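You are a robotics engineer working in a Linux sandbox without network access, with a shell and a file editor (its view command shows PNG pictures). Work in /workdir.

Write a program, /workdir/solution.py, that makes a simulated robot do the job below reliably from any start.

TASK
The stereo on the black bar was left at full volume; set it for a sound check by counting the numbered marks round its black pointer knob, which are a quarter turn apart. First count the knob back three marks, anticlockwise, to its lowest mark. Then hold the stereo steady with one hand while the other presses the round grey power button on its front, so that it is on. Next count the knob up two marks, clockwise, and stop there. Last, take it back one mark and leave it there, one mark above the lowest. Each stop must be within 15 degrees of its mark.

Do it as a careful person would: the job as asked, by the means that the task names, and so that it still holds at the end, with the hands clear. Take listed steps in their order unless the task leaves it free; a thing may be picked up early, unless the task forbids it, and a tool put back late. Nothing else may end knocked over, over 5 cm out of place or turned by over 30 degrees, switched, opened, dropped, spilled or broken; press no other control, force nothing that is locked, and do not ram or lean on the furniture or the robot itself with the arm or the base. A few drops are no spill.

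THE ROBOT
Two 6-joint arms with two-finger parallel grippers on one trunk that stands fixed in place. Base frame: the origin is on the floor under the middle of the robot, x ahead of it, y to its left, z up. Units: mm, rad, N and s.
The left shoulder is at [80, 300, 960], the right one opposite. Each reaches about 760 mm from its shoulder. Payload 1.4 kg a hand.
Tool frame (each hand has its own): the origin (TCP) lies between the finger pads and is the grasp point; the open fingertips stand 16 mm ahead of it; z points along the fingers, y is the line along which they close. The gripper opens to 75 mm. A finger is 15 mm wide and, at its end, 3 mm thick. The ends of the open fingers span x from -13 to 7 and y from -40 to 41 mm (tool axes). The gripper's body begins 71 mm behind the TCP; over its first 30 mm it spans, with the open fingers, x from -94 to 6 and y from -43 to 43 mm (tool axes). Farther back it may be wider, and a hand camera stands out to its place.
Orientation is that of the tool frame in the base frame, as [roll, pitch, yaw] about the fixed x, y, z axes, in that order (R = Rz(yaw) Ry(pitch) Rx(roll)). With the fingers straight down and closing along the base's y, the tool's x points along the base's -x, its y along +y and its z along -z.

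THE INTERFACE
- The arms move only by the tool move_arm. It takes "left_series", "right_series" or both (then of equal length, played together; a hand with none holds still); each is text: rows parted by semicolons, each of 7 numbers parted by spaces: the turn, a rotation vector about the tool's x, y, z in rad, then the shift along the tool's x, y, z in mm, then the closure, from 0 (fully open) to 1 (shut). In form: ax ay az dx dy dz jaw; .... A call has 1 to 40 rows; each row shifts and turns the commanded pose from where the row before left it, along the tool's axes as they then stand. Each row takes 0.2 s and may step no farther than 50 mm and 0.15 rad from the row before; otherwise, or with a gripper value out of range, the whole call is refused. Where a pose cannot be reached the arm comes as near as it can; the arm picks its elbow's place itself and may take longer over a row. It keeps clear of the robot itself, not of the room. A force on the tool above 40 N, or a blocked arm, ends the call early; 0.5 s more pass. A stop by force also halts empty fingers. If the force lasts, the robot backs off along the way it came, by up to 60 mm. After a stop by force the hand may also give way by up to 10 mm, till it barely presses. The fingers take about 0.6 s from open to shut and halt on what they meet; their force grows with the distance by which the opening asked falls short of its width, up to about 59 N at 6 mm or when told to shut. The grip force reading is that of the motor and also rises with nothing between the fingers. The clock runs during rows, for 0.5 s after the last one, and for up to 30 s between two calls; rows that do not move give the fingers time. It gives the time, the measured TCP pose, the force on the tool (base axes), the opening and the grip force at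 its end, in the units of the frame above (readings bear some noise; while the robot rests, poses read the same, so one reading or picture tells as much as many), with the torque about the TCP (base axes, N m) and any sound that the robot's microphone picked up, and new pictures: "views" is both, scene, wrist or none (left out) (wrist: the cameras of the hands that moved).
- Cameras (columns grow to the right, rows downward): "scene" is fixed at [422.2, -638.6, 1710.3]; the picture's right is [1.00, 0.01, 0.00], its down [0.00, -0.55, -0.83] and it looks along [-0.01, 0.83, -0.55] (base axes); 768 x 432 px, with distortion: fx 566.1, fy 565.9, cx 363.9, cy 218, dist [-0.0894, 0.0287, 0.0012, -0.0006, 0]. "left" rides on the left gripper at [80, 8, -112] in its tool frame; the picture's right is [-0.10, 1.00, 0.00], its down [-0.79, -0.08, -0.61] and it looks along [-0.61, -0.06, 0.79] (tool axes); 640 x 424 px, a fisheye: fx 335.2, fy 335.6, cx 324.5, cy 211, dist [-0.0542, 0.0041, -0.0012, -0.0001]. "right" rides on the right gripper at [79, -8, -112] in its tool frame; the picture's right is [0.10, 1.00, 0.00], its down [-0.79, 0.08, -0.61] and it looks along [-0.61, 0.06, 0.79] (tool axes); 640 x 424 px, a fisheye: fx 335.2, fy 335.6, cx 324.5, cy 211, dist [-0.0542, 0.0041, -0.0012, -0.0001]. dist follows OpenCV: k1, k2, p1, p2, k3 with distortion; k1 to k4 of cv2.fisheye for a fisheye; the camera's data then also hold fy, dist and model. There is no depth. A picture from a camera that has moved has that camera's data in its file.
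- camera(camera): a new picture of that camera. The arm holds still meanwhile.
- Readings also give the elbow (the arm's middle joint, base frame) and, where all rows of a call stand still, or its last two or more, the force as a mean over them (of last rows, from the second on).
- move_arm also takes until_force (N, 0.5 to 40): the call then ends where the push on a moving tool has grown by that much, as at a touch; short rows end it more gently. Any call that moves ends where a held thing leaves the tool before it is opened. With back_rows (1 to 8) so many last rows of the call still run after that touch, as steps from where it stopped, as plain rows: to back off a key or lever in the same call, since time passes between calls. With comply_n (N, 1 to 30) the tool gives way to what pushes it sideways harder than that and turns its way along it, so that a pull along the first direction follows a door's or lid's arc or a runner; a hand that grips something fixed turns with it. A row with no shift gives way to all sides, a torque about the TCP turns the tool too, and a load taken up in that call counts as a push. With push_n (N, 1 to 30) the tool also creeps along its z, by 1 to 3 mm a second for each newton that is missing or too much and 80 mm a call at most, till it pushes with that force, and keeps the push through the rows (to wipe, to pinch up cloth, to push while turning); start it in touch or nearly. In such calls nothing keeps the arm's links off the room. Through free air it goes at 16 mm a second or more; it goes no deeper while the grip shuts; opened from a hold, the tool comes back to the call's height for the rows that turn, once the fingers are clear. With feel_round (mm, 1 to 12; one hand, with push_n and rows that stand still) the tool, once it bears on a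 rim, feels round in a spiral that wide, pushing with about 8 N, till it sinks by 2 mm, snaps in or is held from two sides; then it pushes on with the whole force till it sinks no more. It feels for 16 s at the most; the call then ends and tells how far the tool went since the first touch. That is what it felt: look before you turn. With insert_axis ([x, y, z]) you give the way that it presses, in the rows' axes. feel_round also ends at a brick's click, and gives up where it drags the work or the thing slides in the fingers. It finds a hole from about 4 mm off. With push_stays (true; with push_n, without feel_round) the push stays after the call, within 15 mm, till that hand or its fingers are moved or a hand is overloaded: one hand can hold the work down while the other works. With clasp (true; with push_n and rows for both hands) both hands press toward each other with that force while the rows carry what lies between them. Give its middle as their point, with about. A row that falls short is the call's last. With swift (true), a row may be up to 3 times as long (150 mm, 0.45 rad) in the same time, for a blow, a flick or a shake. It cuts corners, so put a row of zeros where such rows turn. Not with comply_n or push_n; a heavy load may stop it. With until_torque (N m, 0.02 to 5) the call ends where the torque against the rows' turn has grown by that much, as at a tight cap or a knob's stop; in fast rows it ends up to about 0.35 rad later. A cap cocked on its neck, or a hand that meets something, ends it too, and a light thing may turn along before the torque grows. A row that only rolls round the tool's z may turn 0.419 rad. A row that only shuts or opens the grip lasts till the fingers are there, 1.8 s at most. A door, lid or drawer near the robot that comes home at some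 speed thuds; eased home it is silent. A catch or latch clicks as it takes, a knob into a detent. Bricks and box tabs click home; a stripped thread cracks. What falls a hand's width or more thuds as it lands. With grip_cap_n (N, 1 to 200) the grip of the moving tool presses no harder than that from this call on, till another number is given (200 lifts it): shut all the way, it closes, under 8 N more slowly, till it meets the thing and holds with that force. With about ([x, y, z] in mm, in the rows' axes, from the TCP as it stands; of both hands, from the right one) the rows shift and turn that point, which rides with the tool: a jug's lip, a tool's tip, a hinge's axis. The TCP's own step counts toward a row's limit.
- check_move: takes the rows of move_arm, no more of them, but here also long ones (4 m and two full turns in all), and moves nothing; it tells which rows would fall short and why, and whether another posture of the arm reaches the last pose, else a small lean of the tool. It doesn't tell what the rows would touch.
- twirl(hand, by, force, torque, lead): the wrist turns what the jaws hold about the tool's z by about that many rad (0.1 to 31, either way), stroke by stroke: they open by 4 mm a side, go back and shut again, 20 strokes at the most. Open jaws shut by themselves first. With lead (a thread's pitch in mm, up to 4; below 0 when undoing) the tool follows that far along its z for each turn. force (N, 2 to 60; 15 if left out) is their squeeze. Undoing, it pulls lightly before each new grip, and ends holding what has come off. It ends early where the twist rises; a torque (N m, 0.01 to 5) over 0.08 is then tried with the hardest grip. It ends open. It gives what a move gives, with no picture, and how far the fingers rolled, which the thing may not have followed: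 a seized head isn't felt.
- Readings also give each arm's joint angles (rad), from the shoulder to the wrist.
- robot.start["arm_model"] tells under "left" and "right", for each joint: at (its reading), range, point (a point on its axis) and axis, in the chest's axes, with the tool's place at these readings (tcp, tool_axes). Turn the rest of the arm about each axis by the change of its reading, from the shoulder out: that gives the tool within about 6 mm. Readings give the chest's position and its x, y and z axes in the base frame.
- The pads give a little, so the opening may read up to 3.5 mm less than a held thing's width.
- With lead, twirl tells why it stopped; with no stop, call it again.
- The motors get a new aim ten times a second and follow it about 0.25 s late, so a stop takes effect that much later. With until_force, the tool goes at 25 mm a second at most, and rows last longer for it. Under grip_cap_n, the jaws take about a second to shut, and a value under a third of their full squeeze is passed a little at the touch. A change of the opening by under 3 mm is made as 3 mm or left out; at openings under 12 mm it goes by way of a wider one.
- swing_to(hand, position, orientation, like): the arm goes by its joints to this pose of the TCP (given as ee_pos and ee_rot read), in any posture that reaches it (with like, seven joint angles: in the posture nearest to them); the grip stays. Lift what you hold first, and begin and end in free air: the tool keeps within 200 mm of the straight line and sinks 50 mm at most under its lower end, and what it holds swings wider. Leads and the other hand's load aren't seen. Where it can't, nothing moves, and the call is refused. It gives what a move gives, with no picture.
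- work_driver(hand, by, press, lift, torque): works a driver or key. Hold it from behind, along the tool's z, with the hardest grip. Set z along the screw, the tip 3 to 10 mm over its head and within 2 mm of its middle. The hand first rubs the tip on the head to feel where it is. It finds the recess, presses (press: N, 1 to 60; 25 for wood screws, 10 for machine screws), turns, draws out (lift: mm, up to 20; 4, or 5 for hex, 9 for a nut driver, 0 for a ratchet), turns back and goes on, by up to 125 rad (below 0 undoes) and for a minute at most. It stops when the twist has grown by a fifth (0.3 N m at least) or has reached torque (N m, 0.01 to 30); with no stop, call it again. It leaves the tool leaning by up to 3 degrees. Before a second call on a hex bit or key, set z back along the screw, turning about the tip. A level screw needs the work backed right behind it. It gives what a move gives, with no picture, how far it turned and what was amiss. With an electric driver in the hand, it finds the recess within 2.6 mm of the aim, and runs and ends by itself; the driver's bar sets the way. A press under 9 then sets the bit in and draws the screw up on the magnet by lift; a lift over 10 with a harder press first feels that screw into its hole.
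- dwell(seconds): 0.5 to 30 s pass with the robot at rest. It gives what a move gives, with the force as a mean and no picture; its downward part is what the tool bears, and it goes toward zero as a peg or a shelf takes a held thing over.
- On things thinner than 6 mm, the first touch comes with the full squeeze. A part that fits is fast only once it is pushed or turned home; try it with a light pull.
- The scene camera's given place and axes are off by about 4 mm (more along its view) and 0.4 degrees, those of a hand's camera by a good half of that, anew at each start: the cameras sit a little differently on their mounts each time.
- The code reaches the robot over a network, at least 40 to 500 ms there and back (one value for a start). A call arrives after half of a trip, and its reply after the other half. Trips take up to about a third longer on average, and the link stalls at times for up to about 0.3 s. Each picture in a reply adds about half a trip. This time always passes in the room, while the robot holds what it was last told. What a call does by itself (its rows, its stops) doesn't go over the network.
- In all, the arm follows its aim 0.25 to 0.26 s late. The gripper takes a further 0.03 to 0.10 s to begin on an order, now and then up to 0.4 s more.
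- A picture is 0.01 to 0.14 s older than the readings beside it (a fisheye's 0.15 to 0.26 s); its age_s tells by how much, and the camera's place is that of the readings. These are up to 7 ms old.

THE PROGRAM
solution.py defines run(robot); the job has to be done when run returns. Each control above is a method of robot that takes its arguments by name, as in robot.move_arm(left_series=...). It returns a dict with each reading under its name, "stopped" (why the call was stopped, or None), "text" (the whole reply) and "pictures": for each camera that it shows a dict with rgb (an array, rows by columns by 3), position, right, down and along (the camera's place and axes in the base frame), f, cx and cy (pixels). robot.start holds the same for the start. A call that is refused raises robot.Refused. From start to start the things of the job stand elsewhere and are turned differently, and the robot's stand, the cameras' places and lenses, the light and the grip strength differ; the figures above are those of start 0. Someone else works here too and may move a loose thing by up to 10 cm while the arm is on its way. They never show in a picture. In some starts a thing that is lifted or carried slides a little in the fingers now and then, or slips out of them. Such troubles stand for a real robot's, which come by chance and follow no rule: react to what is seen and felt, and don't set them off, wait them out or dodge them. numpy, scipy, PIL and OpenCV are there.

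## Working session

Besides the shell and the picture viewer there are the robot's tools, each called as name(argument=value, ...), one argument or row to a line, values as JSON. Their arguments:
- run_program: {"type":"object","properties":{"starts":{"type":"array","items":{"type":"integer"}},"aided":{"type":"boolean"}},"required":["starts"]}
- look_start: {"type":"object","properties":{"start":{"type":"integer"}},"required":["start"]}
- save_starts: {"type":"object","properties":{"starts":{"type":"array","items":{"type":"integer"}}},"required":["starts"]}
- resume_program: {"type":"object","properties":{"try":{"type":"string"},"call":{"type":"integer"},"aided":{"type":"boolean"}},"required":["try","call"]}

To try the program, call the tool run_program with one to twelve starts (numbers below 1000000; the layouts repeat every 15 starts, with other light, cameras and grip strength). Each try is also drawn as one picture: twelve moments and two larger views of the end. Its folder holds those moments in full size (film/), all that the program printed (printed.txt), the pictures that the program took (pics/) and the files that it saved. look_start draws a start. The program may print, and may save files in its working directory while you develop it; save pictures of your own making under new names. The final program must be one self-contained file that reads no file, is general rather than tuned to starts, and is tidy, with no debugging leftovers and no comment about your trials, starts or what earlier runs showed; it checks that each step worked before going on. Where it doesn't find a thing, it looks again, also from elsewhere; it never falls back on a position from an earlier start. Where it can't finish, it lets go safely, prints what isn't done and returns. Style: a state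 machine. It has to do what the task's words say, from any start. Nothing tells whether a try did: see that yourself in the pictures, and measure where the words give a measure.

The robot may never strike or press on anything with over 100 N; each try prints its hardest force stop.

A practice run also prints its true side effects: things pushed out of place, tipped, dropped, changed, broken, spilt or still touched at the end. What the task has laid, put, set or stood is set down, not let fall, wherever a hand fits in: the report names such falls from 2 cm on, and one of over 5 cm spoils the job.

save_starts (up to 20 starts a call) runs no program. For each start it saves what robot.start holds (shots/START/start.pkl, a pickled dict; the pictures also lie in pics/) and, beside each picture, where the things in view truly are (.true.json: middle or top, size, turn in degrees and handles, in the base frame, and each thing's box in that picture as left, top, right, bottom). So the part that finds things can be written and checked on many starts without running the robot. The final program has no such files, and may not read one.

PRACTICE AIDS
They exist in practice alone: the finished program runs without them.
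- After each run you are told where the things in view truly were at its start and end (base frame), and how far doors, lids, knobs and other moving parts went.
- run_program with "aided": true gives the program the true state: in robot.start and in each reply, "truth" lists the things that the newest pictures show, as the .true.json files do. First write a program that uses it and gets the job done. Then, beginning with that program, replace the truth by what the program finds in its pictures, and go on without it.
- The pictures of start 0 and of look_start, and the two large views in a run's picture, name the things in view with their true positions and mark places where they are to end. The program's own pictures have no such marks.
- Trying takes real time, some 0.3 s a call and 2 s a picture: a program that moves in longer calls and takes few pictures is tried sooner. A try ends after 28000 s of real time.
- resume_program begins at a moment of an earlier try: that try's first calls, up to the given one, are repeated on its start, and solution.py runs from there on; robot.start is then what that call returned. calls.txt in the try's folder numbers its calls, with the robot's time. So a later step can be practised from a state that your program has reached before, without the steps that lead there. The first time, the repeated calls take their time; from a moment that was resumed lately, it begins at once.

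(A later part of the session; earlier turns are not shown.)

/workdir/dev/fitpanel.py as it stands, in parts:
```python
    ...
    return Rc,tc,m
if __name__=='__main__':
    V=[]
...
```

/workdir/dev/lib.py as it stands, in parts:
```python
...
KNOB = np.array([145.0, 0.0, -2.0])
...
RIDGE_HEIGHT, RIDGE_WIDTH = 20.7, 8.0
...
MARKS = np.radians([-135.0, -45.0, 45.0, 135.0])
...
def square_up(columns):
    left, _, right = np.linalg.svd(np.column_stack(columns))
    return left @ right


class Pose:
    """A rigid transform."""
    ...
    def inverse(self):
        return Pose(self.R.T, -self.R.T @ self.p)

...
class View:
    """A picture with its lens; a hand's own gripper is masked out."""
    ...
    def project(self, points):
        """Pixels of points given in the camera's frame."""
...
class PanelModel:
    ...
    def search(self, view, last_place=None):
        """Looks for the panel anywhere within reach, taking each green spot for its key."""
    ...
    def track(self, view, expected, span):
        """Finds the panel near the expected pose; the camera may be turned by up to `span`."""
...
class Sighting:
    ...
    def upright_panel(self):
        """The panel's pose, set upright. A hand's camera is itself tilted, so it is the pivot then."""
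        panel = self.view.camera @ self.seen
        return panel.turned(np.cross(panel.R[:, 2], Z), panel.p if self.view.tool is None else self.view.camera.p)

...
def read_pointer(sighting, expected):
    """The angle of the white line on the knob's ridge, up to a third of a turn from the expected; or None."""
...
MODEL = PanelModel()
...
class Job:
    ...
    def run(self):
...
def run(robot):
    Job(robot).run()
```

run_program(
  starts=[3000,3001,3002,3003,3004,3005,3006,3007],
)

```text
start 3000: the program ran to its end; ended at 332 s after 186 calls; force stops 0; side effects: none; picture: runs/017_start3000/film.png
truly, at the start (base frame, mm): stereo volume knob middle [637.0, 9.0, 1095.0], turned to 270.0 degrees (shut 0.0, open 270.0); stereo middle [627.0, 209.0, 1097.0], turned -44.0 degrees; stereo power button middle [419.0, 222.0, 1085.0], slid to -0.0 (shut 0.0, open 3.0); stereo play button middle [506.0, 139.0, 1070.0], slid to -0.0 (shut 0.0, open 3.0); loudspeaker middle [262.0, 544.0, 1135.0], turned -45.0 degrees; stereo rewind button middle [549.0, 98.0, 1070.0], slid to -0.0 (shut 0.0, open 3.0); stereo cord middle [346.0, 622.0, 1042.0]; stereo tape lid middle [589.0, 168.0, 1167.0], turned to -0.0 degrees (shut 0.0, open 100.0); speaker lead middle [508.0, 573.0, 1039.0]; round speaker middle [255.0, 537.0, 1305.0], turned 5.0 degrees
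truly, at the end (base frame, mm): stereo volume knob middle [637.0, 9.0, 1095.0], turned to 90.2 degrees (shut 0.0, open 270.0); stereo middle [627.0, 209.0, 1097.0], turned -44.0 degrees; stereo power button middle [419.0, 222.0, 1085.0], slid to -0.0 (shut 0.0, open 3.0); loudspeaker middle [262.0, 544.0, 1135.0], turned -45.0 degrees; round speaker middle [255.0, 537.0, 1305.0], turned 5.0 degrees; stereo play button middle [506.0, 139.0, 1070.0], slid to -0.0 (shut 0.0, open 3.0); stereo cord middle [346.0, 622.0, 1042.0]; stereo rewind button middle [549.0, 98.0, 1070.0], slid to -0.0 (shut 0.0, open 3.0); stereo tape lid middle [589.0, 168.0, 1167.0], turned to -0.0 degrees (shut 0.0, open 100.0); speaker lead middle [508.0, 573.0, 1039.0]
truly, parts that move: stereo volume knob turns from 0 (shut) to 270 (open) degrees: 270 at the start, 1.4 to 270 on the way, 90.2 at the end; stereo power button slides from 0 (shut) to 3 (open) mm: -0 at the start, -0 to 2 on the way, -0 at the end; stereo play button slides from 0 (shut) to 3 (open) mm: -0 at the start, -0 to -0 on the way, -0 at the end; stereo rewind button slides from 0 (shut) to 3 (open) mm: -0 at the start, -0 to -0 on the way, -0 at the end; stereo tape lid turns from 0 (shut) to 100 (open) degrees: -0 at the start, -0 to -0 on the way, -0 at the end
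Done.

start 3001: the program ran to its end; ended at 340 s after 198 calls; force stops 0; side effects: none; picture: runs/017_start3001/film.png
truly, at the start (base frame, mm): stereo volume knob middle [657.0, -76.0, 1095.0], turned to 270.0 degrees (shut 0.0, open 270.0); stereo middle [775.0, 86.0, 1097.0], turned -83.0 degrees; stereo power button middle [622.0, 227.0, 1085.0], slid to -0.0 (shut 0.0, open 3.0); stereo play button middle [637.0, 108.0, 1070.0], slid to -0.0 (shut 0.0, open 3.0); stereo rewind button middle [645.0, 49.0, 1070.0], slid to -0.0 (shut 0.0, open 3.0)
truly, at the end (base frame, mm): stereo volume knob middle [657.0, -76.0, 1095.0], turned to 90.1 degrees (shut 0.0, open 270.0); stereo middle [775.0, 86.0, 1097.0], turned -83.0 degrees; stereo power button middle [622.0, 227.0, 1085.0], slid to -0.0 (shut 0.0, open 3.0)
truly, parts that move: stereo volume knob turns from 0 (shut) to 270 (open) degrees: 270 at the start, 2.6 to 270 on the way, 90.1 at the end; stereo power button slides from 0 (shut) to 3 (open) mm: -0 at the start, -0 to 1.8 on the way, -0 at the end; stereo play button slides from 0 (shut) to 3 (open) mm: -0 at the start, -0 to -0 on the way, -0 at the end; stereo rewind button slides from 0 (shut) to 3 (open) mm: -0 at the start, -0 to -0 on the way, -0 at the end; stereo tape lid turns from 0 (shut) to 100 (open) degrees: -0 at the start, -0 to -0 on the way, -0 at the end
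Done.

start 3002: the program ran to its end; ended at 308 s after 183 calls; force stops 0; side effects: none; picture: runs/017_start3002/film.png
truly, at the start (base frame, mm): stereo volume knob middle [546.0, -206.0, 1094.0], turned to 270.0 degrees (shut 0.0, open 270.0); stereo middle [682.0, -59.0, 1097.0], turned -89.0 degrees; stereo power button middle [546.0, 98.0, 1080.0], slid to -0.0 (shut 0.0, open 3.0); stereo rewind button middle [549.0, -82.0, 1067.0], slid to -0.0 (shut 0.0, open 3.0); stereo play button middle [548.0, -22.0, 1066.0], slid to -0.0 (shut 0.0, open 3.0); loudspeaker middle [670.0, 500.0, 1135.0], turned -90.0 degrees; stereo tape lid middle [625.0, -59.0, 1165.0], turned to -0.0 degrees (shut 0.0, open 100.0)
truly, at the end (base frame, mm): stereo volume knob middle [546.0, -206.0, 1094.0], turned to 90.1 degrees (shut 0.0, open 270.0); stereo middle [681.0, -59.0, 1097.0], turned -89.0 degrees; stereo power button middle [546.0, 99.0, 1080.0], slid to -0.0 (shut 0.0, open 3.0); stereo rewind button middle [549.0, -82.0, 1067.0], slid to -0.0 (shut 0.0, open 3.0); stereo play button middle [548.0, -22.0, 1066.0], slid to -0.0 (shut 0.0, open 3.0)
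truly, parts that move: stereo volume knob turns from 0 (shut) to 270 (open) degrees: 270 at the start, 1.5 to 270 on the way, 90.1 at the end; stereo power button slides from 0 (shut) to 3 (open) mm: -0 at the start, -0 to 1.7 on the way, -0 at the end; stereo rewind button slides from 0 (shut) to 3 (open) mm: -0 at the start, -0 to -0 on the way, -0 at the end; stereo play button slides from 0 (shut) to 3 (open) mm: -0 at the start, -0 to -0 on the way, -0 at the end; stereo tape lid turns from 0 (shut) to 100 (open) degrees: -0 at the start, -0 to -0 on the way, -0 at the end
Done.

start 3003: the program ran to its end; ended at 344 s after 184 calls; force stops 0; side effects: none; picture: runs/017_start3003/film.png
truly, at the start (base frame, mm): stereo volume knob middle [624.0, -262.0, 1095.0], turned to 270.0 degrees (shut 0.0, open 270.0); stereo middle [754.0, -110.0, 1097.0], turned -87.0 degrees; stereo power button middle [612.0, 43.0, 1085.0], slid to -0.0 (shut 0.0, open 3.0); stereo rewind button middle [621.0, -137.0, 1070.0], slid to -0.0 (shut 0.0, open 3.0); stereo play button middle [618.0, -77.0, 1070.0], slid to -0.0 (shut 0.0, open 3.0); loudspeaker middle [720.0, 450.0, 1135.0], turned -90.0 degrees
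truly, at the end (base frame, mm): stereo volume knob middle [624.0, -262.0, 1095.0], turned to 89.3 degrees (shut 0.0, open 270.0); stereo middle [754.0, -110.0, 1097.0], turned -87.0 degrees; stereo power button middle [612.0, 43.0, 1085.0], slid to -0.0 (shut 0.0, open 3.0); stereo rewind button middle [621.0, -137.0, 1070.0], slid to -0.0 (shut 0.0, open 3.0)
truly, parts that move: stereo volume knob turns from 0 (shut) to 270 (open) degrees: 270 at the start, 1.7 to 270 on the way, 89.3 at the end; stereo power button slides from 0 (shut) to 3 (open) mm: -0 at the start, -0 to 2 on the way, -0 at the end; stereo rewind button slides from 0 (shut) to 3 (open) mm: -0 at the start, -0 to -0 on the way, -0 at the end; stereo play button slides from 0 (shut) to 3 (open) mm: -0 at the start, -0 to -0 on the way, -0 at the end; stereo tape lid turns from 0 (shut) to 100 (open) degrees: -0 at the start, -0 to -0 on the way, -0 at the end
Done.

start 3004: the program ran to its end; ended at 359 s after 194 calls; force stops 0; side effects: none; picture: runs/017_start3004/film.png
truly, at the start (base frame, mm): stereo volume knob middle [621.0, -126.0, 1095.0], turned to 270.0 degrees (shut 0.0, open 270.0); stereo middle [741.0, 34.0, 1097.0], turned -83.0 degrees; stereo power button middle [589.0, 177.0, 1085.0], slid to -0.0 (shut 0.0, open 3.0); stereo play button middle [603.0, 58.0, 1070.0], slid to -0.0 (shut 0.0, open 3.0); stereo rewind button middle [611.0, -2.0, 1070.0], slid to -0.0 (shut 0.0, open 3.0); loudspeaker middle [670.0, 500.0, 1135.0], turned -90.0 degrees
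truly, at the end (base frame, mm): stereo volume knob middle [621.0, -126.0, 1095.0], turned to 90.7 degrees (shut 0.0, open 270.0); stereo middle [741.0, 34.0, 1097.0], turned -83.0 degrees; stereo power button middle [589.0, 177.0, 1085.0], slid to -0.0 (shut 0.0, open 3.0)
truly, parts that move: stereo volume knob turns from 0 (shut) to 270 (open) degrees: 270 at the start, 2.6 to 270 on the way, 90.7 at the end; stereo power button slides from 0 (shut) to 3 (open) mm: -0 at the start, -0 to 1.7 on the way, -0 at the end; stereo play button slides from 0 (shut) to 3 (open) mm: -0 at the start, -0 to -0 on the way, -0 at the end; stereo rewind button slides from 0 (shut) to 3 (open) mm: -0 at the start, -0 to -0 on the way, -0 at the end; stereo tape lid turns from 0 (shut) to 100 (open) degrees: -0 at the start, -0 to -0 on the way, -0 at the end
Done.

start 3005: the program ran to its end; ended at 306 s after 182 calls; force stops 0; side effects: none; picture: runs/017_start3005/film.png
truly, at the start (base frame, mm): stereo volume knob middle [563.0, -249.0, 1095.0], turned to 270.0 degrees (shut 0.0, open 270.0); stereo middle [714.0, -118.0, 1097.0], turned -95.0 degrees; stereo power button middle [596.0, 54.0, 1085.0], slid to -0.0 (shut 0.0, open 3.0); stereo rewind button middle [579.0, -125.0, 1070.0], slid to -0.0 (shut 0.0, open 3.0); stereo play button middle [585.0, -66.0, 1070.0], slid to -0.0 (shut 0.0, open 3.0); loudspeaker middle [670.0, 400.0, 1135.0], turned -90.0 degrees; stereo tape lid middle [659.0, -113.0, 1167.0], turned to -0.0 degrees (shut 0.0, open 100.0); stereo cord middle [810.0, 375.0, 1043.0]
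truly, at the end (base frame, mm): stereo volume knob middle [563.0, -250.0, 1095.0], turned to 90.4 degrees (shut 0.0, open 270.0); stereo middle [714.0, -118.0, 1097.0], turned -95.0 degrees; stereo power button middle [596.0, 54.0, 1085.0], slid to -0.0 (shut 0.0, open 3.0); stereo rewind button middle [579.0, -125.0, 1070.0], slid to -0.0 (shut 0.0, open 3.0); stereo play button middle [585.0, -66.0, 1070.0], slid to -0.0 (shut 0.0, open 3.0)
truly, parts that move: stereo volume knob turns from 0 (shut) to 270 (open) degrees: 270 at the start, 2.1 to 270 on the way, 90.4 at the end; stereo power button slides from 0 (shut) to 3 (open) mm: -0 at the start, -0 to 2.2 on the way, -0 at the end; stereo rewind button slides from 0 (shut) to 3 (open) mm: -0 at the start, -0 to -0 on the way, -0 at the end; stereo play button slides from 0 (shut) to 3 (open) mm: -0 at the start, -0 to -0 on the way, -0 at the end; stereo tape lid turns from 0 (shut) to 100 (open) degrees: -0 at the start, -0 to -0 on the way, -0 at the end
Done.

start 3006: the program ran to its end; ended at 343 s after 197 calls; force stops 0; side effects: none; picture: runs/017_start3006/film.png
truly, at the start (base frame, mm): stereo volume knob middle [523.0, -126.0, 1095.0], turned to 270.0 degrees (shut 0.0, open 270.0); stereo middle [722.0, -142.0, 1097.0], turned -141.0 degrees; stereo power button middle [763.0, 62.0, 1085.0], slid to -0.0 (shut 0.0, open 3.0); loudspeaker middle [424.0, -636.0, 1152.0], turned -135.0 degrees; speaker lead middle [597.0, -552.0, 1039.0]; stereo rewind button middle [623.0, -50.0, 1070.0], slid to -0.0 (shut 0.0, open 3.0); taped carton middle [389.0, -601.0, 750.0], turned -45.0 degrees
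truly, at the end (base frame, mm): stereo volume knob middle [523.0, -126.0, 1095.0], turned to 89.9 degrees (shut 0.0, open 270.0); stereo middle [722.0, -142.0, 1097.0], turned -141.0 degrees; stereo power button middle [763.0, 62.0, 1085.0], slid to -0.0 (shut 0.0, open 3.0); loudspeaker middle [424.0, -636.0, 1152.0], turned -135.0 degrees
truly, parts that move: stereo volume knob turns from 0 (shut) to 270 (open) degrees: 270 at the start, 1.4 to 270 on the way, 89.9 at the end; stereo power button slides from 0 (shut) to 3 (open) mm: -0 at the start, -0 to 1.9 on the way, -0 at the end; stereo rewind button slides from 0 (shut) to 3 (open) mm: -0 at the start, -0 to -0 on the way, -0 at the end; stereo play button slides from 0 (shut) to 3 (open) mm: -0 at the start, -0 to -0 on the way, -0 at the end; stereo tape lid turns from 0 (shut) to 100 (open) degrees: -0 at the start, -0 to -0 on the way, -0 at the end
Done.

start 3007: the program ran to its end; ended at 317 s after 193 calls; force stops 0; side effects: none; picture: runs/017_start3007/film.png
truly, at the start (base frame, mm): stereo volume knob middle [483.0, -106.0, 1095.0], turned to 270.0 degrees (shut 0.0, open 270.0); stereo middle [629.0, 31.0, 1097.0], turned -93.0 degrees; stereo power button middle [504.0, 198.0, 1085.0], slid to -0.0 (shut 0.0, open 3.0); loudspeaker middle [470.0, 500.0, 1135.0], turned -90.0 degrees; stereo play button middle [498.0, 78.0, 1070.0], slid to -0.0 (shut 0.0, open 3.0); stereo rewind button middle [494.0, 18.0, 1070.0], slid to -0.0 (shut 0.0, open 3.0); round speaker middle [460.0, 500.0, 1305.0], turned -40.0 degrees; stereo tape lid middle [574.0, 34.0, 1167.0], turned to -0.0 degrees (shut 0.0, open 100.0); speaker lead middle [712.0, 358.0, 1039.0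]; loudspeaker middle [649.0, -550.0, 1152.0], turned -90.0 degrees
truly, at the end (base frame, mm): stereo volume knob middle [483.0, -106.0, 1095.0], turned to 89.8 degrees (shut 0.0, open 270.0); stereo middle [629.0, 31.0, 1097.0], turned -93.0 degrees; stereo power button middle [504.0, 198.0, 1085.0], slid to -0.0 (shut 0.0, open 3.0); loudspeaker middle [470.0, 500.0, 1135.0], turned -90.0 degrees; stereo play button middle [498.0, 78.0, 1070.0], slid to -0.0 (shut 0.0, open 3.0); round speaker middle [460.0, 500.0, 1305.0], turned -40.0 degrees; stereo rewind button middle [494.0, 19.0, 1070.0], slid to -0.0 (shut 0.0, open 3.0); stereo tape lid middle [574.0, 34.0, 1167.0], turned to -0.0 degrees (shut 0.0, open 100.0)
truly, parts that move: stereo volume knob turns from 0 (shut) to 270 (open) degrees: 270 at the start, 1.5 to 270 on the way, 89.8 at the end; stereo power button slides from 0 (shut) to 3 (open) mm: -0 at the start, -0 to 2.4 on the way, -0 at the end; stereo play button slides from 0 (shut) to 3 (open) mm: -0 at the start, -0 to -0 on the way, -0 at the end; stereo rewind button slides from 0 (shut) to 3 (open) mm: -0 at the start, -0 to -0 on the way, -0 at the end; stereo tape lid turns from 0 (shut) to 100 (open) degrees: -0 at the start, -0 to -0 on the way, -0 at the end
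Done.
```

run_program(
  starts=[3008,3009,3010,3011,3012,3013,3014],
)

```text
start 3008: the program ran to its end; ended at 366 s after 204 calls; force stops 0; side effects: none; picture: runs/018_start3008/film.png
truly, at the start (base frame, mm): stereo volume knob middle [520.0, -138.0, 1095.0], turned to 270.0 degrees (shut 0.0, open 270.0); stereo middle [719.0, -152.0, 1097.0], turned -141.0 degrees; stereo power button middle [758.0, 53.0, 1085.0], slid to -0.0 (shut 0.0, open 3.0); loudspeaker middle [424.0, -636.0, 1152.0], turned -135.0 degrees; speaker lead middle [602.0, -557.0, 1039.0]; stereo rewind button middle [619.0, -61.0, 1070.0], slid to -0.0 (shut 0.0, open 3.0); taped carton middle [389.0, -601.0, 750.0], turned -45.0 degrees; stereo tape lid middle [684.0, -109.0, 1167.0], turned to -0.0 degrees (shut 0.0, open 100.0)
truly, at the end (base frame, mm): stereo volume knob middle [520.0, -138.0, 1095.0], turned to 90.4 degrees (shut 0.0, open 270.0); stereo middle [719.0, -152.0, 1097.0], turned -141.0 degrees; stereo power button middle [758.0, 53.0, 1085.0], slid to -0.0 (shut 0.0, open 3.0); loudspeaker middle [424.0, -636.0, 1152.0], turned -135.0 degrees
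truly, parts that move: stereo volume knob turns from 0 (shut) to 270 (open) degrees: 270 at the start, 2.9 to 270 on the way, 90.4 at the end; stereo power button slides from 0 (shut) to 3 (open) mm: -0 at the start, -0 to 2 on the way, -0 at the end; stereo rewind button slides from 0 (shut) to 3 (open) mm: -0 at the start, -0 to -0 on the way, -0 at the end; stereo tape lid turns from 0 (shut) to 100 (open) degrees: -0 at the start, -0 to -0 on the way, -0 at the end; stereo play button slides from 0 (shut) to 3 (open) mm: -0 at the start, -0 to -0 on the way, -0 at the end
Done.

start 3009: the program ran to its end; ended at 328 s after 188 calls; force stops 0; side effects: none; picture: runs/018_start3009/film.png
truly, at the start (base frame, mm): stereo volume knob middle [673.0, 52.0, 1095.0], turned to 270.0 degrees (shut 0.0, open 270.0); stereo middle [663.0, 252.0, 1097.0], turned -44.0 degrees; stereo power button middle [455.0, 266.0, 1085.0], slid to -0.0 (shut 0.0, open 3.0); stereo play button middle [542.0, 183.0, 1070.0], slid to -0.0 (shut 0.0, open 3.0); stereo rewind button middle [585.0, 141.0, 1070.0], slid to -0.0 (shut 0.0, open 3.0); enamel cup middle [599.0, 448.0, 655.0], turned 41.0 degrees; bar gate door middle [449.0, 331.0, 494.0], turned to 0.0 degrees (shut 0.0, open 88.0); stereo tape lid middle [625.0, 212.0, 1167.0], turned to -0.0 degrees (shut 0.0, open 100.0); loudspeaker middle [262.0, 615.0, 1135.0], turned -45.0 degrees
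truly, at the end (base frame, mm): stereo volume knob middle [673.0, 52.0, 1095.0], turned to 90.5 degrees (shut 0.0, open 270.0); stereo middle [663.0, 252.0, 1097.0], turned -44.0 degrees; stereo power button middle [455.0, 266.0, 1085.0], slid to -0.0 (shut 0.0, open 3.0); stereo play button middle [542.0, 183.0, 1070.0], slid to -0.0 (shut 0.0, open 3.0); loudspeaker middle [262.0, 615.0, 1135.0], turned -45.0 degrees; round speaker middle [255.0, 608.0, 1305.0], turned 5.0 degrees; stereo rewind button middle [585.0, 141.0, 1070.0], slid to -0.0 (shut 0.0, open 3.0); stereo tape lid middle [625.0, 212.0, 1167.0], turned to -0.0 degrees (shut 0.0, open 100.0); stereo cord middle [369.0, 684.0, 1044.0]
truly, parts that move: stereo volume knob turns from 0 (shut) to 270 (open) degrees: 270 at the start, 1.9 to 270 on the way, 90.5 at the end; stereo power button slides from 0 (shut) to 3 (open) mm: -0 at the start, -0 to 1.4 on the way, -0 at the end; stereo play button slides from 0 (shut) to 3 (open) mm: -0 at the start, -0 to -0 on the way, -0 at the end; stereo rewind button slides from 0 (shut) to 3 (open) mm: -0 at the start, -0 to -0 on the way, -0 at the end; bar gate door turns from 0 (shut) to 88 (open) degrees: 0 at the start, 0 to 0 on the way, 0 at the end; stereo tape lid turns from 0 (shut) to 100 (open) degrees: -0 at the start, -0 to -0 on the way, -0 at the end
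Done.

start 3010: the program ran to its end; ended at 298 s after 175 calls; force stops 0; side effects: none; picture: runs/018_start3010/film.png
truly, at the start (base frame, mm): stereo volume knob middle [479.0, -105.0, 1095.0], turned to 270.0 degrees (shut 0.0, open 270.0); stereo middle [596.0, 58.0, 1097.0], turned -82.0 degrees; stereo power button middle [442.0, 198.0, 1085.0], slid to -0.0 (shut 0.0, open 3.0); stereo play button middle [458.0, 79.0, 1070.0], slid to -0.0 (shut 0.0, open 3.0); stereo rewind button middle [466.0, 20.0, 1070.0], slid to -0.0 (shut 0.0, open 3.0); taped carton middle [700.0, -450.0, 750.0], turned 0.0 degrees; bar gate door middle [502.0, 266.0, 494.0], turned to 0.0 degrees (shut 0.0, open 88.0); stereo tape lid middle [541.0, 50.0, 1167.0], turned to -0.0 degrees (shut 0.0, open 100.0)
truly, at the end (base frame, mm): stereo volume knob middle [480.0, -105.0, 1095.0], turned to 91.0 degrees (shut 0.0, open 270.0); stereo middle [596.0, 58.0, 1097.0], turned -82.0 degrees; stereo power button middle [442.0, 198.0, 1085.0], slid to -0.0 (shut 0.0, open 3.0); stereo play button middle [458.0, 79.0, 1070.0], slid to -0.0 (shut 0.0, open 3.0); stereo rewind button middle [466.0, 20.0, 1070.0], slid to -0.0 (shut 0.0, open 3.0); stereo tape lid middle [541.0, 50.0, 1167.0], turned to -0.0 degrees (shut 0.0, open 100.0)
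truly, parts that move: stereo volume knob turns from 0 (shut) to 270 (open) degrees: 270 at the start, 2 to 270 on the way, 91 at the end; stereo power button slides from 0 (shut) to 3 (open) mm: -0 at the start, -0 to 2.4 on the way, -0 at the end; stereo play button slides from 0 (shut) to 3 (open) mm: -0 at the start, -0 to -0 on the way, -0 at the end; stereo rewind button slides from 0 (shut) to 3 (open) mm: -0 at the start, -0 to -0 on the way, -0 at the end; bar gate door turns from 0 (shut) to 88 (open) degrees: 0 at the start, 0 to 0 on the way, 0 at the end; stereo tape lid turns from 0 (shut) to 100 (open) degrees: -0 at the start, -0 to -0 on the way, -0 at the end
Done.

start 3011: the program ran to its end; ended at 343 s after 192 calls; force stops 0; side effects: none; picture: runs/018_start3011/film.png
truly, at the start (base frame, mm): stereo volume knob middle [491.0, -260.0, 1095.0], turned to 270.0 degrees (shut 0.0, open 270.0); stereo middle [691.0, -261.0, 1097.0], turned -137.0 degrees; stereo power button middle [716.0, -54.0, 1085.0], slid to -0.0 (shut 0.0, open 3.0); stereo rewind button middle [585.0, -177.0, 1070.0], slid to -0.0 (shut 0.0, open 3.0); stereo play button middle [628.0, -136.0, 1070.0], slid to -0.0 (shut 0.0, open 3.0)
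truly, at the end (base frame, mm): stereo volume knob middle [491.0, -260.0, 1095.0], turned to 90.6 degrees (shut 0.0, open 270.0); stereo middle [691.0, -261.0, 1097.0], turned -137.0 degrees; stereo power button middle [716.0, -54.0, 1085.0], slid to -0.0 (shut 0.0, open 3.0); stereo rewind button middle [585.0, -177.0, 1070.0], slid to -0.0 (shut 0.0, open 3.0); stereo play button middle [628.0, -136.0, 1070.0], slid to -0.0 (shut 0.0, open 3.0); stereo tape lid middle [653.0, -220.0, 1167.0], turned to -0.0 degrees (shut 0.0, open 100.0)
truly, parts that move: stereo volume knob turns from 0 (shut) to 270 (open) degrees: 270 at the start, 2.1 to 270 on the way, 90.6 at the end; stereo power button slides from 0 (shut) to 3 (open) mm: -0 at the start, -0 to 1.4 on the way, -0 at the end; stereo rewind button slides from 0 (shut) to 3 (open) mm: -0 at the start, -0 to -0 on the way, -0 at the end; stereo play button slides from 0 (shut) to 3 (open) mm: -0 at the start, -0 to -0 on the way, -0 at the end; stereo tape lid turns from 0 (shut) to 100 (open) degrees: -0 at the start, -0 to -0 on the way, -0 at the end
Done.

start 3012: the program ran to its end; ended at 330 s after 180 calls; force stops 0; side effects: none; picture: runs/018_start3012/film.png
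truly, at the start (base frame, mm): stereo volume knob middle [517.0, -196.0, 1095.0], turned to 270.0 degrees (shut 0.0, open 270.0); stereo middle [669.0, -66.0, 1097.0], turned -96.0 degrees; stereo power button middle [553.0, 107.0, 1085.0], slid to -0.0 (shut 0.0, open 3.0); loudspeaker middle [470.0, 400.0, 1135.0], turned -90.0 degrees; round speaker middle [460.0, 400.0, 1305.0], turned -40.0 degrees; stereo play button middle [540.0, -12.0, 1070.0], slid to -0.0 (shut 0.0, open 3.0); stereo rewind button middle [534.0, -72.0, 1070.0], slid to -0.0 (shut 0.0, open 3.0); speaker lead middle [714.0, 251.0, 1039.0]
truly, at the end (base frame, mm): stereo volume knob middle [517.0, -196.0, 1095.0], turned to 90.6 degrees (shut 0.0, open 270.0); stereo middle [669.0, -66.0, 1097.0], turned -96.0 degrees; stereo power button middle [553.0, 107.0, 1085.0], slid to -0.0 (shut 0.0, open 3.0); loudspeaker middle [470.0, 400.0, 1135.0], turned -90.0 degrees; round speaker middle [460.0, 400.0, 1305.0], turned -40.0 degrees; stereo play button middle [540.0, -12.0, 1070.0], slid to -0.0 (shut 0.0, open 3.0)
truly, parts that move: stereo volume knob turns from 0 (shut) to 270 (open) degrees: 270 at the start, 0.3 to 270 on the way, 90.6 at the end; stereo power button slides from 0 (shut) to 3 (open) mm: -0 at the start, -0 to 2.7 on the way, -0 at the end; stereo play button slides from 0 (shut) to 3 (open) mm: -0 at the start, -0 to -0 on the way, -0 at the end; stereo rewind button slides from 0 (shut) to 3 (open) mm: -0 at the start, -0 to -0 on the way, -0 at the end; stereo tape lid turns from 0 (shut) to 100 (open) degrees: -0 at the start, -0 to -0 on the way, -0 at the end
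Done.

start 3013: the program ran to its end; ended at 301 s after 181 calls; force stops 0; side effects: none; picture: runs/018_start3013/film.png
truly, at the start (base frame, mm): stereo volume knob middle [473.0, -173.0, 1095.0], turned to 270.0 degrees (shut 0.0, open 270.0); stereo middle [606.0, -24.0, 1097.0], turned -88.0 degrees; stereo power button middle [467.0, 131.0, 1085.0], slid to -0.0 (shut 0.0, open 3.0); stereo rewind button middle [473.0, -48.0, 1070.0], slid to -0.0 (shut 0.0, open 3.0); stereo play button middle [471.0, 12.0, 1070.0], slid to -0.0 (shut 0.0, open 3.0); loudspeaker middle [570.0, 450.0, 1135.0], turned -90.0 degrees; stereo cord middle [689.0, 451.0, 1042.0]
truly, at the end (base frame, mm): stereo volume knob middle [473.0, -173.0, 1095.0], turned to 90.5 degrees (shut 0.0, open 270.0); stereo middle [606.0, -24.0, 1097.0], turned -88.0 degrees; stereo power button middle [467.0, 131.0, 1085.0], slid to -0.0 (shut 0.0, open 3.0); stereo rewind button middle [473.0, -48.0, 1070.0], slid to -0.0 (shut 0.0, open 3.0); loudspeaker middle [570.0, 450.0, 1135.0], turned -90.0 degrees; stereo play button middle [471.0, 12.0, 1070.0], slid to -0.0 (shut 0.0, open 3.0); round speaker middle [560.0, 450.0, 1305.0], turned -40.0 degrees; stereo tape lid middle [551.0, -26.0, 1167.0], turned to -0.0 degrees (shut 0.0, open 100.0)
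truly, parts that move: stereo volume knob turns from 0 (shut) to 270 (open) degrees: 270 at the start, 1.8 to 270 on the way, 90.5 at the end; stereo power button slides from 0 (shut) to 3 (open) mm: -0 at the start, -0 to 1.4 on the way, -0 at the end; stereo rewind button slides from 0 (shut) to 3 (open) mm: -0 at the start, -0 to -0 on the way, -0 at the end; stereo play button slides from 0 (shut) to 3 (open) mm: -0 at the start, -0 to -0 on the way, -0 at the end; stereo tape lid turns from 0 (shut) to 100 (open) degrees: -0 at the start, -0 to -0 on the way, -0 at the end
Done.

start 3014: the program ran to its end; ended at 323 s after 200 calls; force stops 0; side effects: none; picture: runs/018_start3014/film.png
truly, at the start (base frame, mm): stereo volume knob middle [529.0, -310.0, 1095.0], turned to 270.0 degrees (shut 0.0, open 270.0); stereo middle [651.0, -152.0, 1097.0], turned -84.0 degrees; stereo power button middle [502.0, -7.0, 1085.0], slid to -0.0 (shut 0.0, open 3.0); stereo rewind button middle [520.0, -186.0, 1070.0], slid to -0.0 (shut 0.0, open 3.0); stereo play button middle [514.0, -126.0, 1070.0], slid to -0.0 (shut 0.0, open 3.0); loudspeaker middle [620.0, 350.0, 1135.0], turned -90.0 degrees; stereo tape lid middle [596.0, -158.0, 1167.0], turned to -0.0 degrees (shut 0.0, open 100.0)
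truly, at the end (base frame, mm): stereo volume knob middle [529.0, -310.0, 1095.0], turned to 90.6 degrees (shut 0.0, open 270.0); stereo middle [651.0, -152.0, 1097.0], turned -84.0 degrees; stereo power button middle [502.0, -7.0, 1085.0], slid to -0.0 (shut 0.0, open 3.0); stereo rewind button middle [520.0, -186.0, 1070.0], slid to -0.0 (shut 0.0, open 3.0); stereo play button middle [514.0, -126.0, 1070.0], slid to -0.0 (shut 0.0, open 3.0); loudspeaker middle [620.0, 350.0, 1135.0], turned -90.0 degrees; stereo tape lid middle [596.0, -158.0, 1167.0], turned to -0.0 degrees (shut 0.0, open 100.0); round speaker middle [610.0, 350.0, 1305.0], turned -40.0 degrees
truly, parts that move: stereo volume knob turns from 0 (shut) to 270 (open) degrees: 270 at the start, 2.8 to 270 on the way, 90.6 at the end; stereo power button slides from 0 (shut) to 3 (open) mm: -0 at the start, -0 to 1.7 on the way, -0 at the end; stereo rewind button slides from 0 (shut) to 3 (open) mm: -0 at the start, -0 to -0 on the way, -0 at the end; stereo play button slides from 0 (shut) to 3 (open) mm: -0 at the start, -0 to -0 on the way, -0 at the end; stereo tape lid turns from 0 (shut) to 100 (open) degrees: -0 at the start, -0 to -0 on the way, -0 at the end
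Done.
```

View /workdir/runs/017_start3006/film.png

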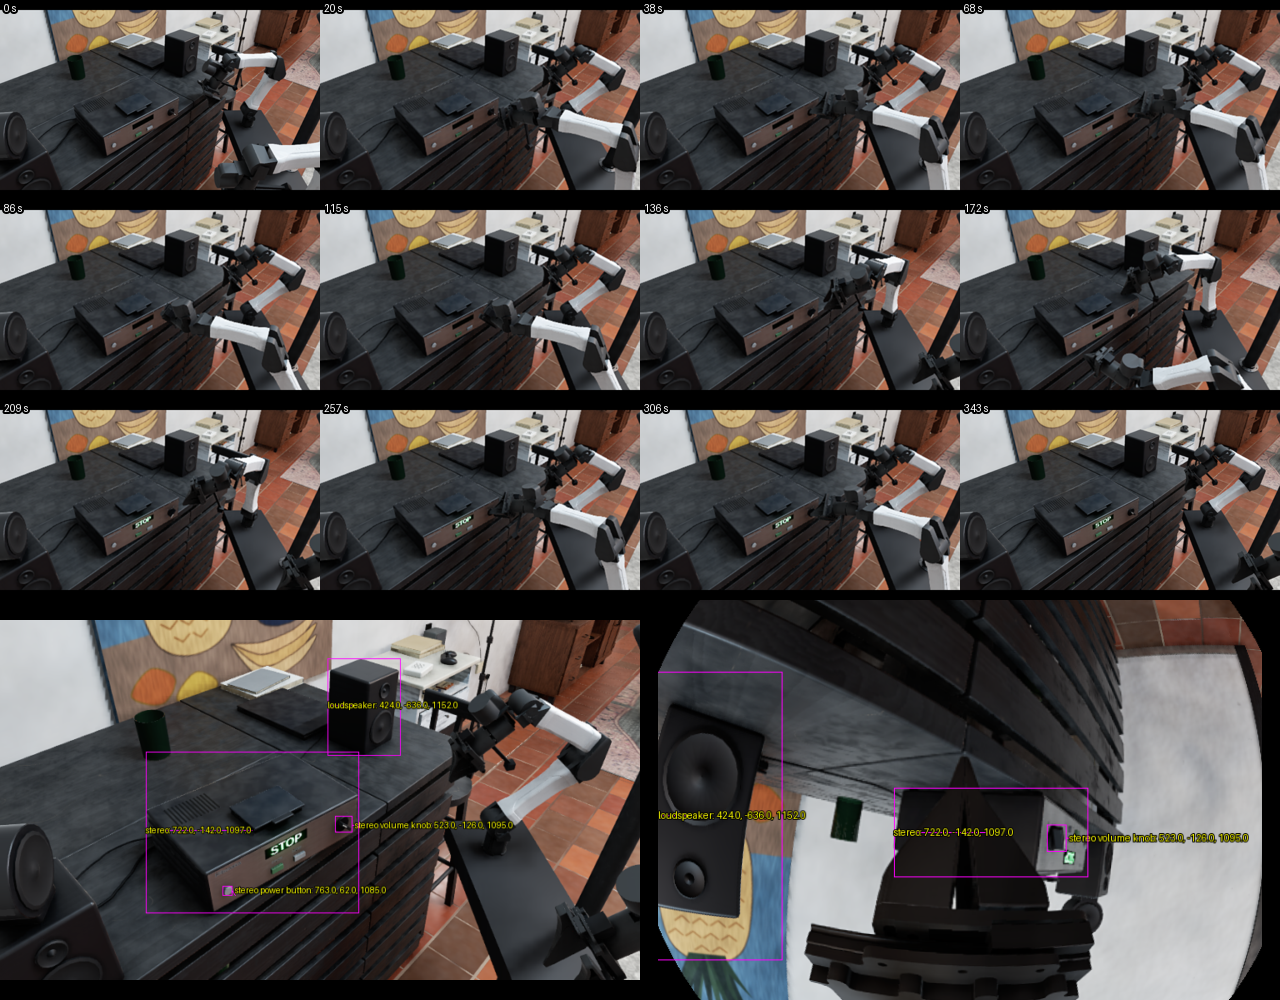

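```bash
cd /workdir; md5sum solution.py dev/lib.py; ls runs/018_start3010; ls runs/018_start3010/pics | head -8; ls runs/018_start3010/pics | wc -l; ls runs/018_start3010/pics | tail -4; cat runs/018_start3010/pics/$(ls runs/018_start3010/pics | grep json | tail -3 | head -1); echo; head -c 1800 runs/018_start3010/calls.txt; echo; grep -n -i "dwell\|camera" runs/018_start3010/calls.txt | cut -c1-200; cat runs/01[78]_start*/printed.txt | sort | uniq -c
```

```text
74d1a024fb928bc4177b680d0567e82e  solution.py
74d1a024fb928bc4177b680d0567e82e  dev/lib.py
calls.txt
film
film.png
pics
printed.txt
solution.py
000_left.json
000_left.png
000_right.json
000_right.png
000_scene.json
000_scene.png
006_scene.json
006_scene.png
108
199_right.json
199_right.png
206_scene.json
206_scene.png
{"position": [327.1, -114.6, 1077.3], "right": [-0.1587, 0.736, 0.6581], "down": [-0.153, -0.6768, 0.7201], "along": [0.9753, 0.0137, 0.2201], "f": 335.2, "cx": 324.5, "cy": 211.0, "fy": 335.6, "dist": [-0.0542, 0.0041, -0.0012, -0.0001], "model": "fisheye", "age_s": 0.2}
1 2.8 s move_arm
2 3.5 s swing_to
3 6.3 s move_arm
4 7.1 s swing_to
5 7.1 s camera
6 14.3 s move_arm
7 15.1 s move_arm
8 16.4 s move_arm
9 17.2 s move_arm
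10 18.5 s move_arm
11 20.3 s move_arm
12 21.1 s move_arm
13 24.4 s move_arm
14 25.1 s move_arm
15 30.9 s move_arm
16 31.6 s move_arm
17 32.7 s move_arm
18 33.5 s move_arm
19 34.2 s move_arm
20 35.2 s move_arm
21 35.9 s move_arm
22 38.7 s move_arm
23 39.4 s move_arm
24 45.0 s move_arm
25 46.1 s move_arm
26 47.5 s move_arm
27 48.3 s move_arm
28 54.1 s move_arm
29 54.9 s move_arm
30 56.0 s move_arm
31 56.8 s move_arm
32 57.7 s move_arm
33 58.5 s move_arm
34 63.8 s move_arm
35 64.5 s move_arm
36 70.1 s move_arm
37 71.4 s move_arm
38 72.6 s move_arm
39 73.3 s move_arm
40 79.1 s move_arm
41 79.8 s move_arm
42 81.0 s move_arm
43 81.7 s move_arm
44 82.7 s move_arm
45 83.4 s move_arm
46 84.2 s move_arm
47 84.9 s move_arm
48 87.7 s move_arm
49 88.5 s move_arm
50 94.0 s move_arm
51 95.2 s move_arm
52 96.5 s move_arm
53 97.3 s move_arm
54 98.8 s move_arm
55 99.6 s move_arm
56 100.3 s move_arm
57 102.9 s move_arm
58 105.7 s move_arm
59 106.9 s swing_to
60 106.9 s camera
61 114.7 s move_arm
62 115.4 s move_arm
63 116.7 s move_arm
64 117.4 s move_arm
65 118.2 s move_arm
66 119.7 s move_arm
67 123.1 s move_arm
68 126.4 s move_arm
69 127.2 s move_arm
70 128.0 s move_arm
71 128.7 s move_arm
72 131.3 s move_arm
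73 133.0 s move_arm
74 134.2 s move_arm
75 139.2 s move_arm
76 139.9 s move_arm
77 141.5 s move_arm
78 142.2 s move_arm
79 143.0 s move_arm
80 146.5 s move_arm
81 147.9 s move_arm
82 148.7 s move_arm
83 149.5 s move_arm
84 150.3 s move_arm
85 151.0 s move_arm
86 152.1 s move_arm
87 152.9 s move_arm
88 153.7 s move_arm
89 154.6 s move_arm
90 155.3 s move_arm
91 156.1 s move_arm
92 157.2 s move_arm
93 158.4 s move_arm
94 159.6 s mo
5:5 7.1 s camera
60:60 106.9 s camera
113:113 185.8 s camera
150:150 254.6 s dwell
175:175 298.4 s camera
     15 Done.
```

```bash
cd /workdir/dev; cat > verify.py <<'E'
import sys, glob, json, os, numpy as np, cv2
from multiprocessing import Pool
from PIL import Image
from lib import *
def load(p):
    d=json.load(open(p[:-4]+'.json')); d={k:(np.array(v) if isinstance(v,list) else v) for k,v in d.items()}
    d['rgb']=np.array(Image.open(p).convert('RGB')); d.setdefault('model','pinhole'); return d
MOUNT={'left':Pose(square_up([[-.10,1,0],[-.79,-.08,-.61],[-.61,-.06,.79]]),[80,8,-112]),
       'right':Pose(square_up([[.10,1,0],[-.79,.08,-.61],[-.61,.06,.79]]),[79,-8,-112])}
def crop(s,rect,scale):
    l,r,b,t,y=rect
    xs,zs=np.meshgrid(np.arange(l,r,1/scale),np.arange(t,b,-1/scale))
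    px=s.view.project(s.seen(np.stack([xs,np.full_like(xs,y),zs],-1))).astype(np.float32)
    return cv2.remap(s.view.lens['rgb'],px[...,0],px[...,1],cv2.INTER_LINEAR)
def one(run):
    pics=sorted(glob.glob(run+'/pics/*.png'))
    sc=[i for i,p in enumerate(pics) if 'scene' in p and '000_' not in p]
    s0=MODEL.search(View(load(pics[sc[0]]))); panel=s0.upright_panel()
    out=[];tiles={}
    for a,b,exp in ((sc[0],sc[1],None),(sc[2],sc[3],-np.pi/4)):
        seq=[];pan=panel;last=MARKS[-1]
        for p in pics[a+1:b]:
            hand=p.split('_')[-1][:-4]; d=load(p)
            cam=Pose(square_up([d[k] for k in('right','down','along')]),d['position'])
            v=View(d,cam@MOUNT[hand].inverse(),62.)
            s=MODEL.track(v,cam.inverse()@pan,0.05 if seq else 0.12)
            if not s: continue
            pan=cam@s.seen
            g=read_pointer(s,last if exp is None else exp)
            if g is None: continue
            last=g; seq.append((np.degrees(g)+135,s))
        out.append([round(x) for x,_ in seq])
        K=(KNOB[0]-40,KNOB[0]+40,-42,38,-RIDGE_HEIGHT)
        if exp is None: tiles['low']=crop(seq[-1][1],K,1.5)
        else:
            up=[s for x,s in seq if x>135]; tiles['up']=crop(up[0],K,1.5); tiles['end']=crop(seq[-1][1],K,1.5)
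    fin=View(load(pics[sc[-1]])); s0.view=fin
    tiles['disp']=crop(s0,(-70,10+40,-22,58,0),1.5)
    t=np.hstack([tiles[k] for k in('low','up','end','disp')]).copy()
    t=(255*(t/255.)**0.6).astype(np.uint8)
    cv2.putText(t,run[-4:],(2,14),0,0.5,(255,255,0),1)
    return run[-4:],out,t
if __name__=='__main__':
    R=Pool(8).map(one,sorted(glob.glob('../runs/01[78]_start*')))
    for n,o,_ in R:
        up=[x for x in o[1] if x>135]
        print(n,'low',o[0][-1],'| top stop',min(up),'-',max(up),'| end',o[1][-1],'|',o[1])
    T=[r[2] for r in R]
    Image.fromarray(np.vstack([np.hstack(T[i:i+3]) for i in range(0,15,3)])).save('verify.png')
E
OMP_NUM_THREADS=1 OPENBLAS_NUM_THREADS=1 timeout 550 python3 verify.py
```

```text
3000 low 2 | top stop 177 - 179 | end 90 | [1, 0, 1, 3, 2, 2, 2, 2, 89, 89, 90, 90, 178, 178, 179, 177, 178, 177, 177, 90]
3001 low 4 | top stop 178 - 179 | end 90 | [3, 2, 3, 3, 4, 4, 4, 3, 91, 91, 90, 91, 178, 178, 178, 179, 179, 179, 90]
3002 low 3 | top stop 177 - 178 | end 91 | [2, 1, 2, 3, 3, 3, 3, 3, 92, 91, 91, 91, 177, 178, 178, 178, 177, 178, 91]
3003 low 3 | top stop 177 - 179 | end 89 | [1, 1, 2, 3, 3, 3, 3, 3, 91, 90, 90, 90, 178, 178, 177, 179, 178, 179, 89]
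3004 low 3 | top stop 179 - 180 | end 91 | [3, 3, 3, 4, 3, 4, 5, 3, 92, 90, 91, 92, 180, 180, 180, 179, 180, 180, 91]
3005 low 4 | top stop 178 - 179 | end 92 | [1, 2, 3, 4, 4, 3, 4, 4, 91, 92, 92, 91, 178, 178, 178, 179, 178, 178, 92]
3006 low 2 | top stop 178 - 180 | end 90 | [2, 1, 2, 3, 2, 2, 2, 3, 92, 90, 90, 90, 178, 179, 180, 178, 179, 179, 90]
3007 low 3 | top stop 179 - 180 | end 93 | [0, 1, 1, 2, 3, 2, 2, 2, 89, 90, 90, 92, 180, 180, 179, 180, 180, 180, 180, 93]
3008 low 4 | top stop 178 - 180 | end 91 | [2, 2, 3, 4, 3, 4, 3, 4, 91, 90, 90, 90, 178, 179, 180, 178, 178, 178, 91]
3009 low 3 | top stop 179 - 180 | end 90 | [1, 2, 2, 2, 2, 3, 2, 1, 87, 89, 89, 90, 179, 179, 179, 179, 179, 180, 180, 90]
3010 low 2 | top stop 179 - 180 | end 91 | [2, 2, 2, 4, 4, 3, 4, 3, 93, 92, 91, 92, 179, 179, 180, 180, 179, 180, 91]
3011 low 2 | top stop 179 - 180 | end 90 | [1, 1, 2, 2, 2, 3, 2, 2, 87, 89, 89, 89, 179, 179, 180, 179, 180, 179, 180, 90]
3012 low 1 | top stop 179 - 180 | end 95 | [-1, 0, 0, 2, 2, 1, 1, 1, 93, 95, 91, 93, 179, 180, 180, 180, 179, 179, 95]
3013 low 2 | top stop 177 - 178 | end 91 | [2, 2, 1, 4, 4, 2, 3, 3, 92, 92, 91, 91, 177, 177, 178, 178, 178, 178, 91]
3014 low 4 | top stop 178 - 179 | end 91 | [2, 3, 3, 4, 4, 5, 4, 4, 91, 89, 91, 90, 178, 178, 178, 178, 178, 179, 91]
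```

View /workdir/dev/verify.png

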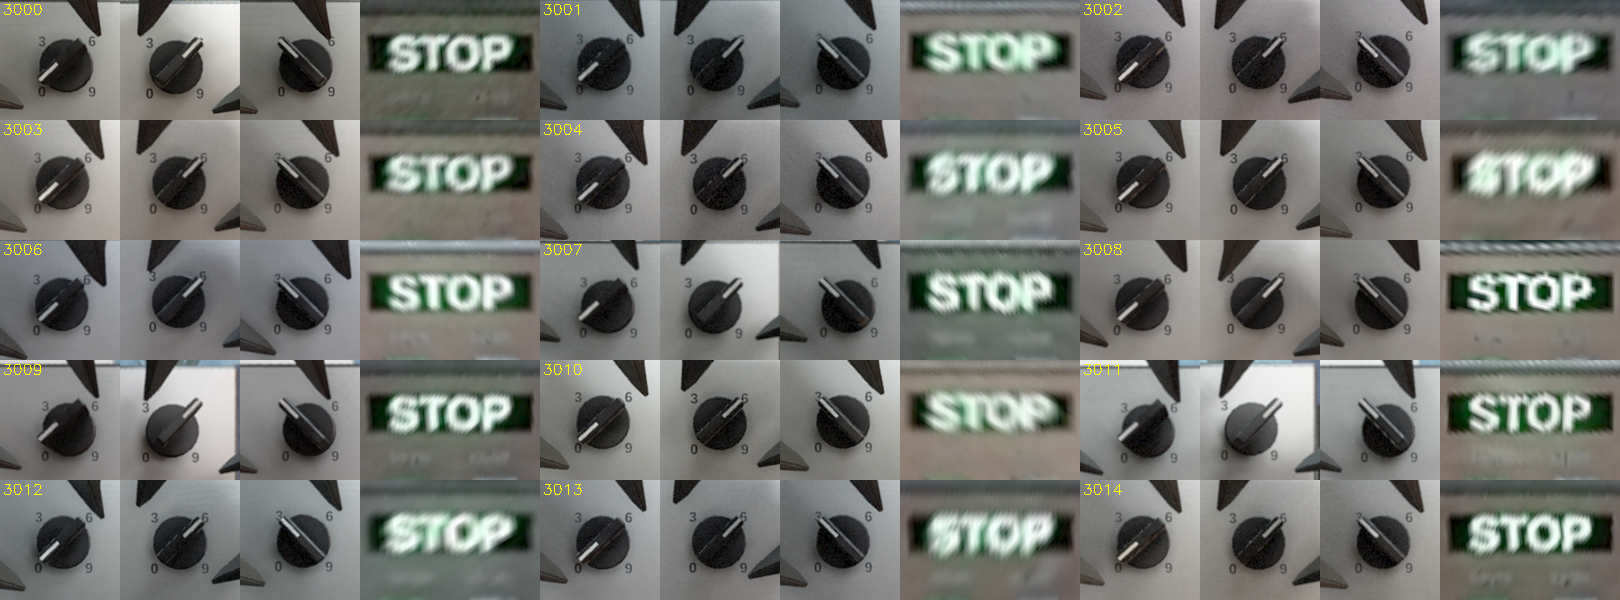

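```bash
cd /workdir; md5sum solution.py runs/01[78]_start*/solution.py | awk '{print $1}' | sort | uniq -c
```

```text
     16 74d1a024fb928bc4177b680d0567e82e
```

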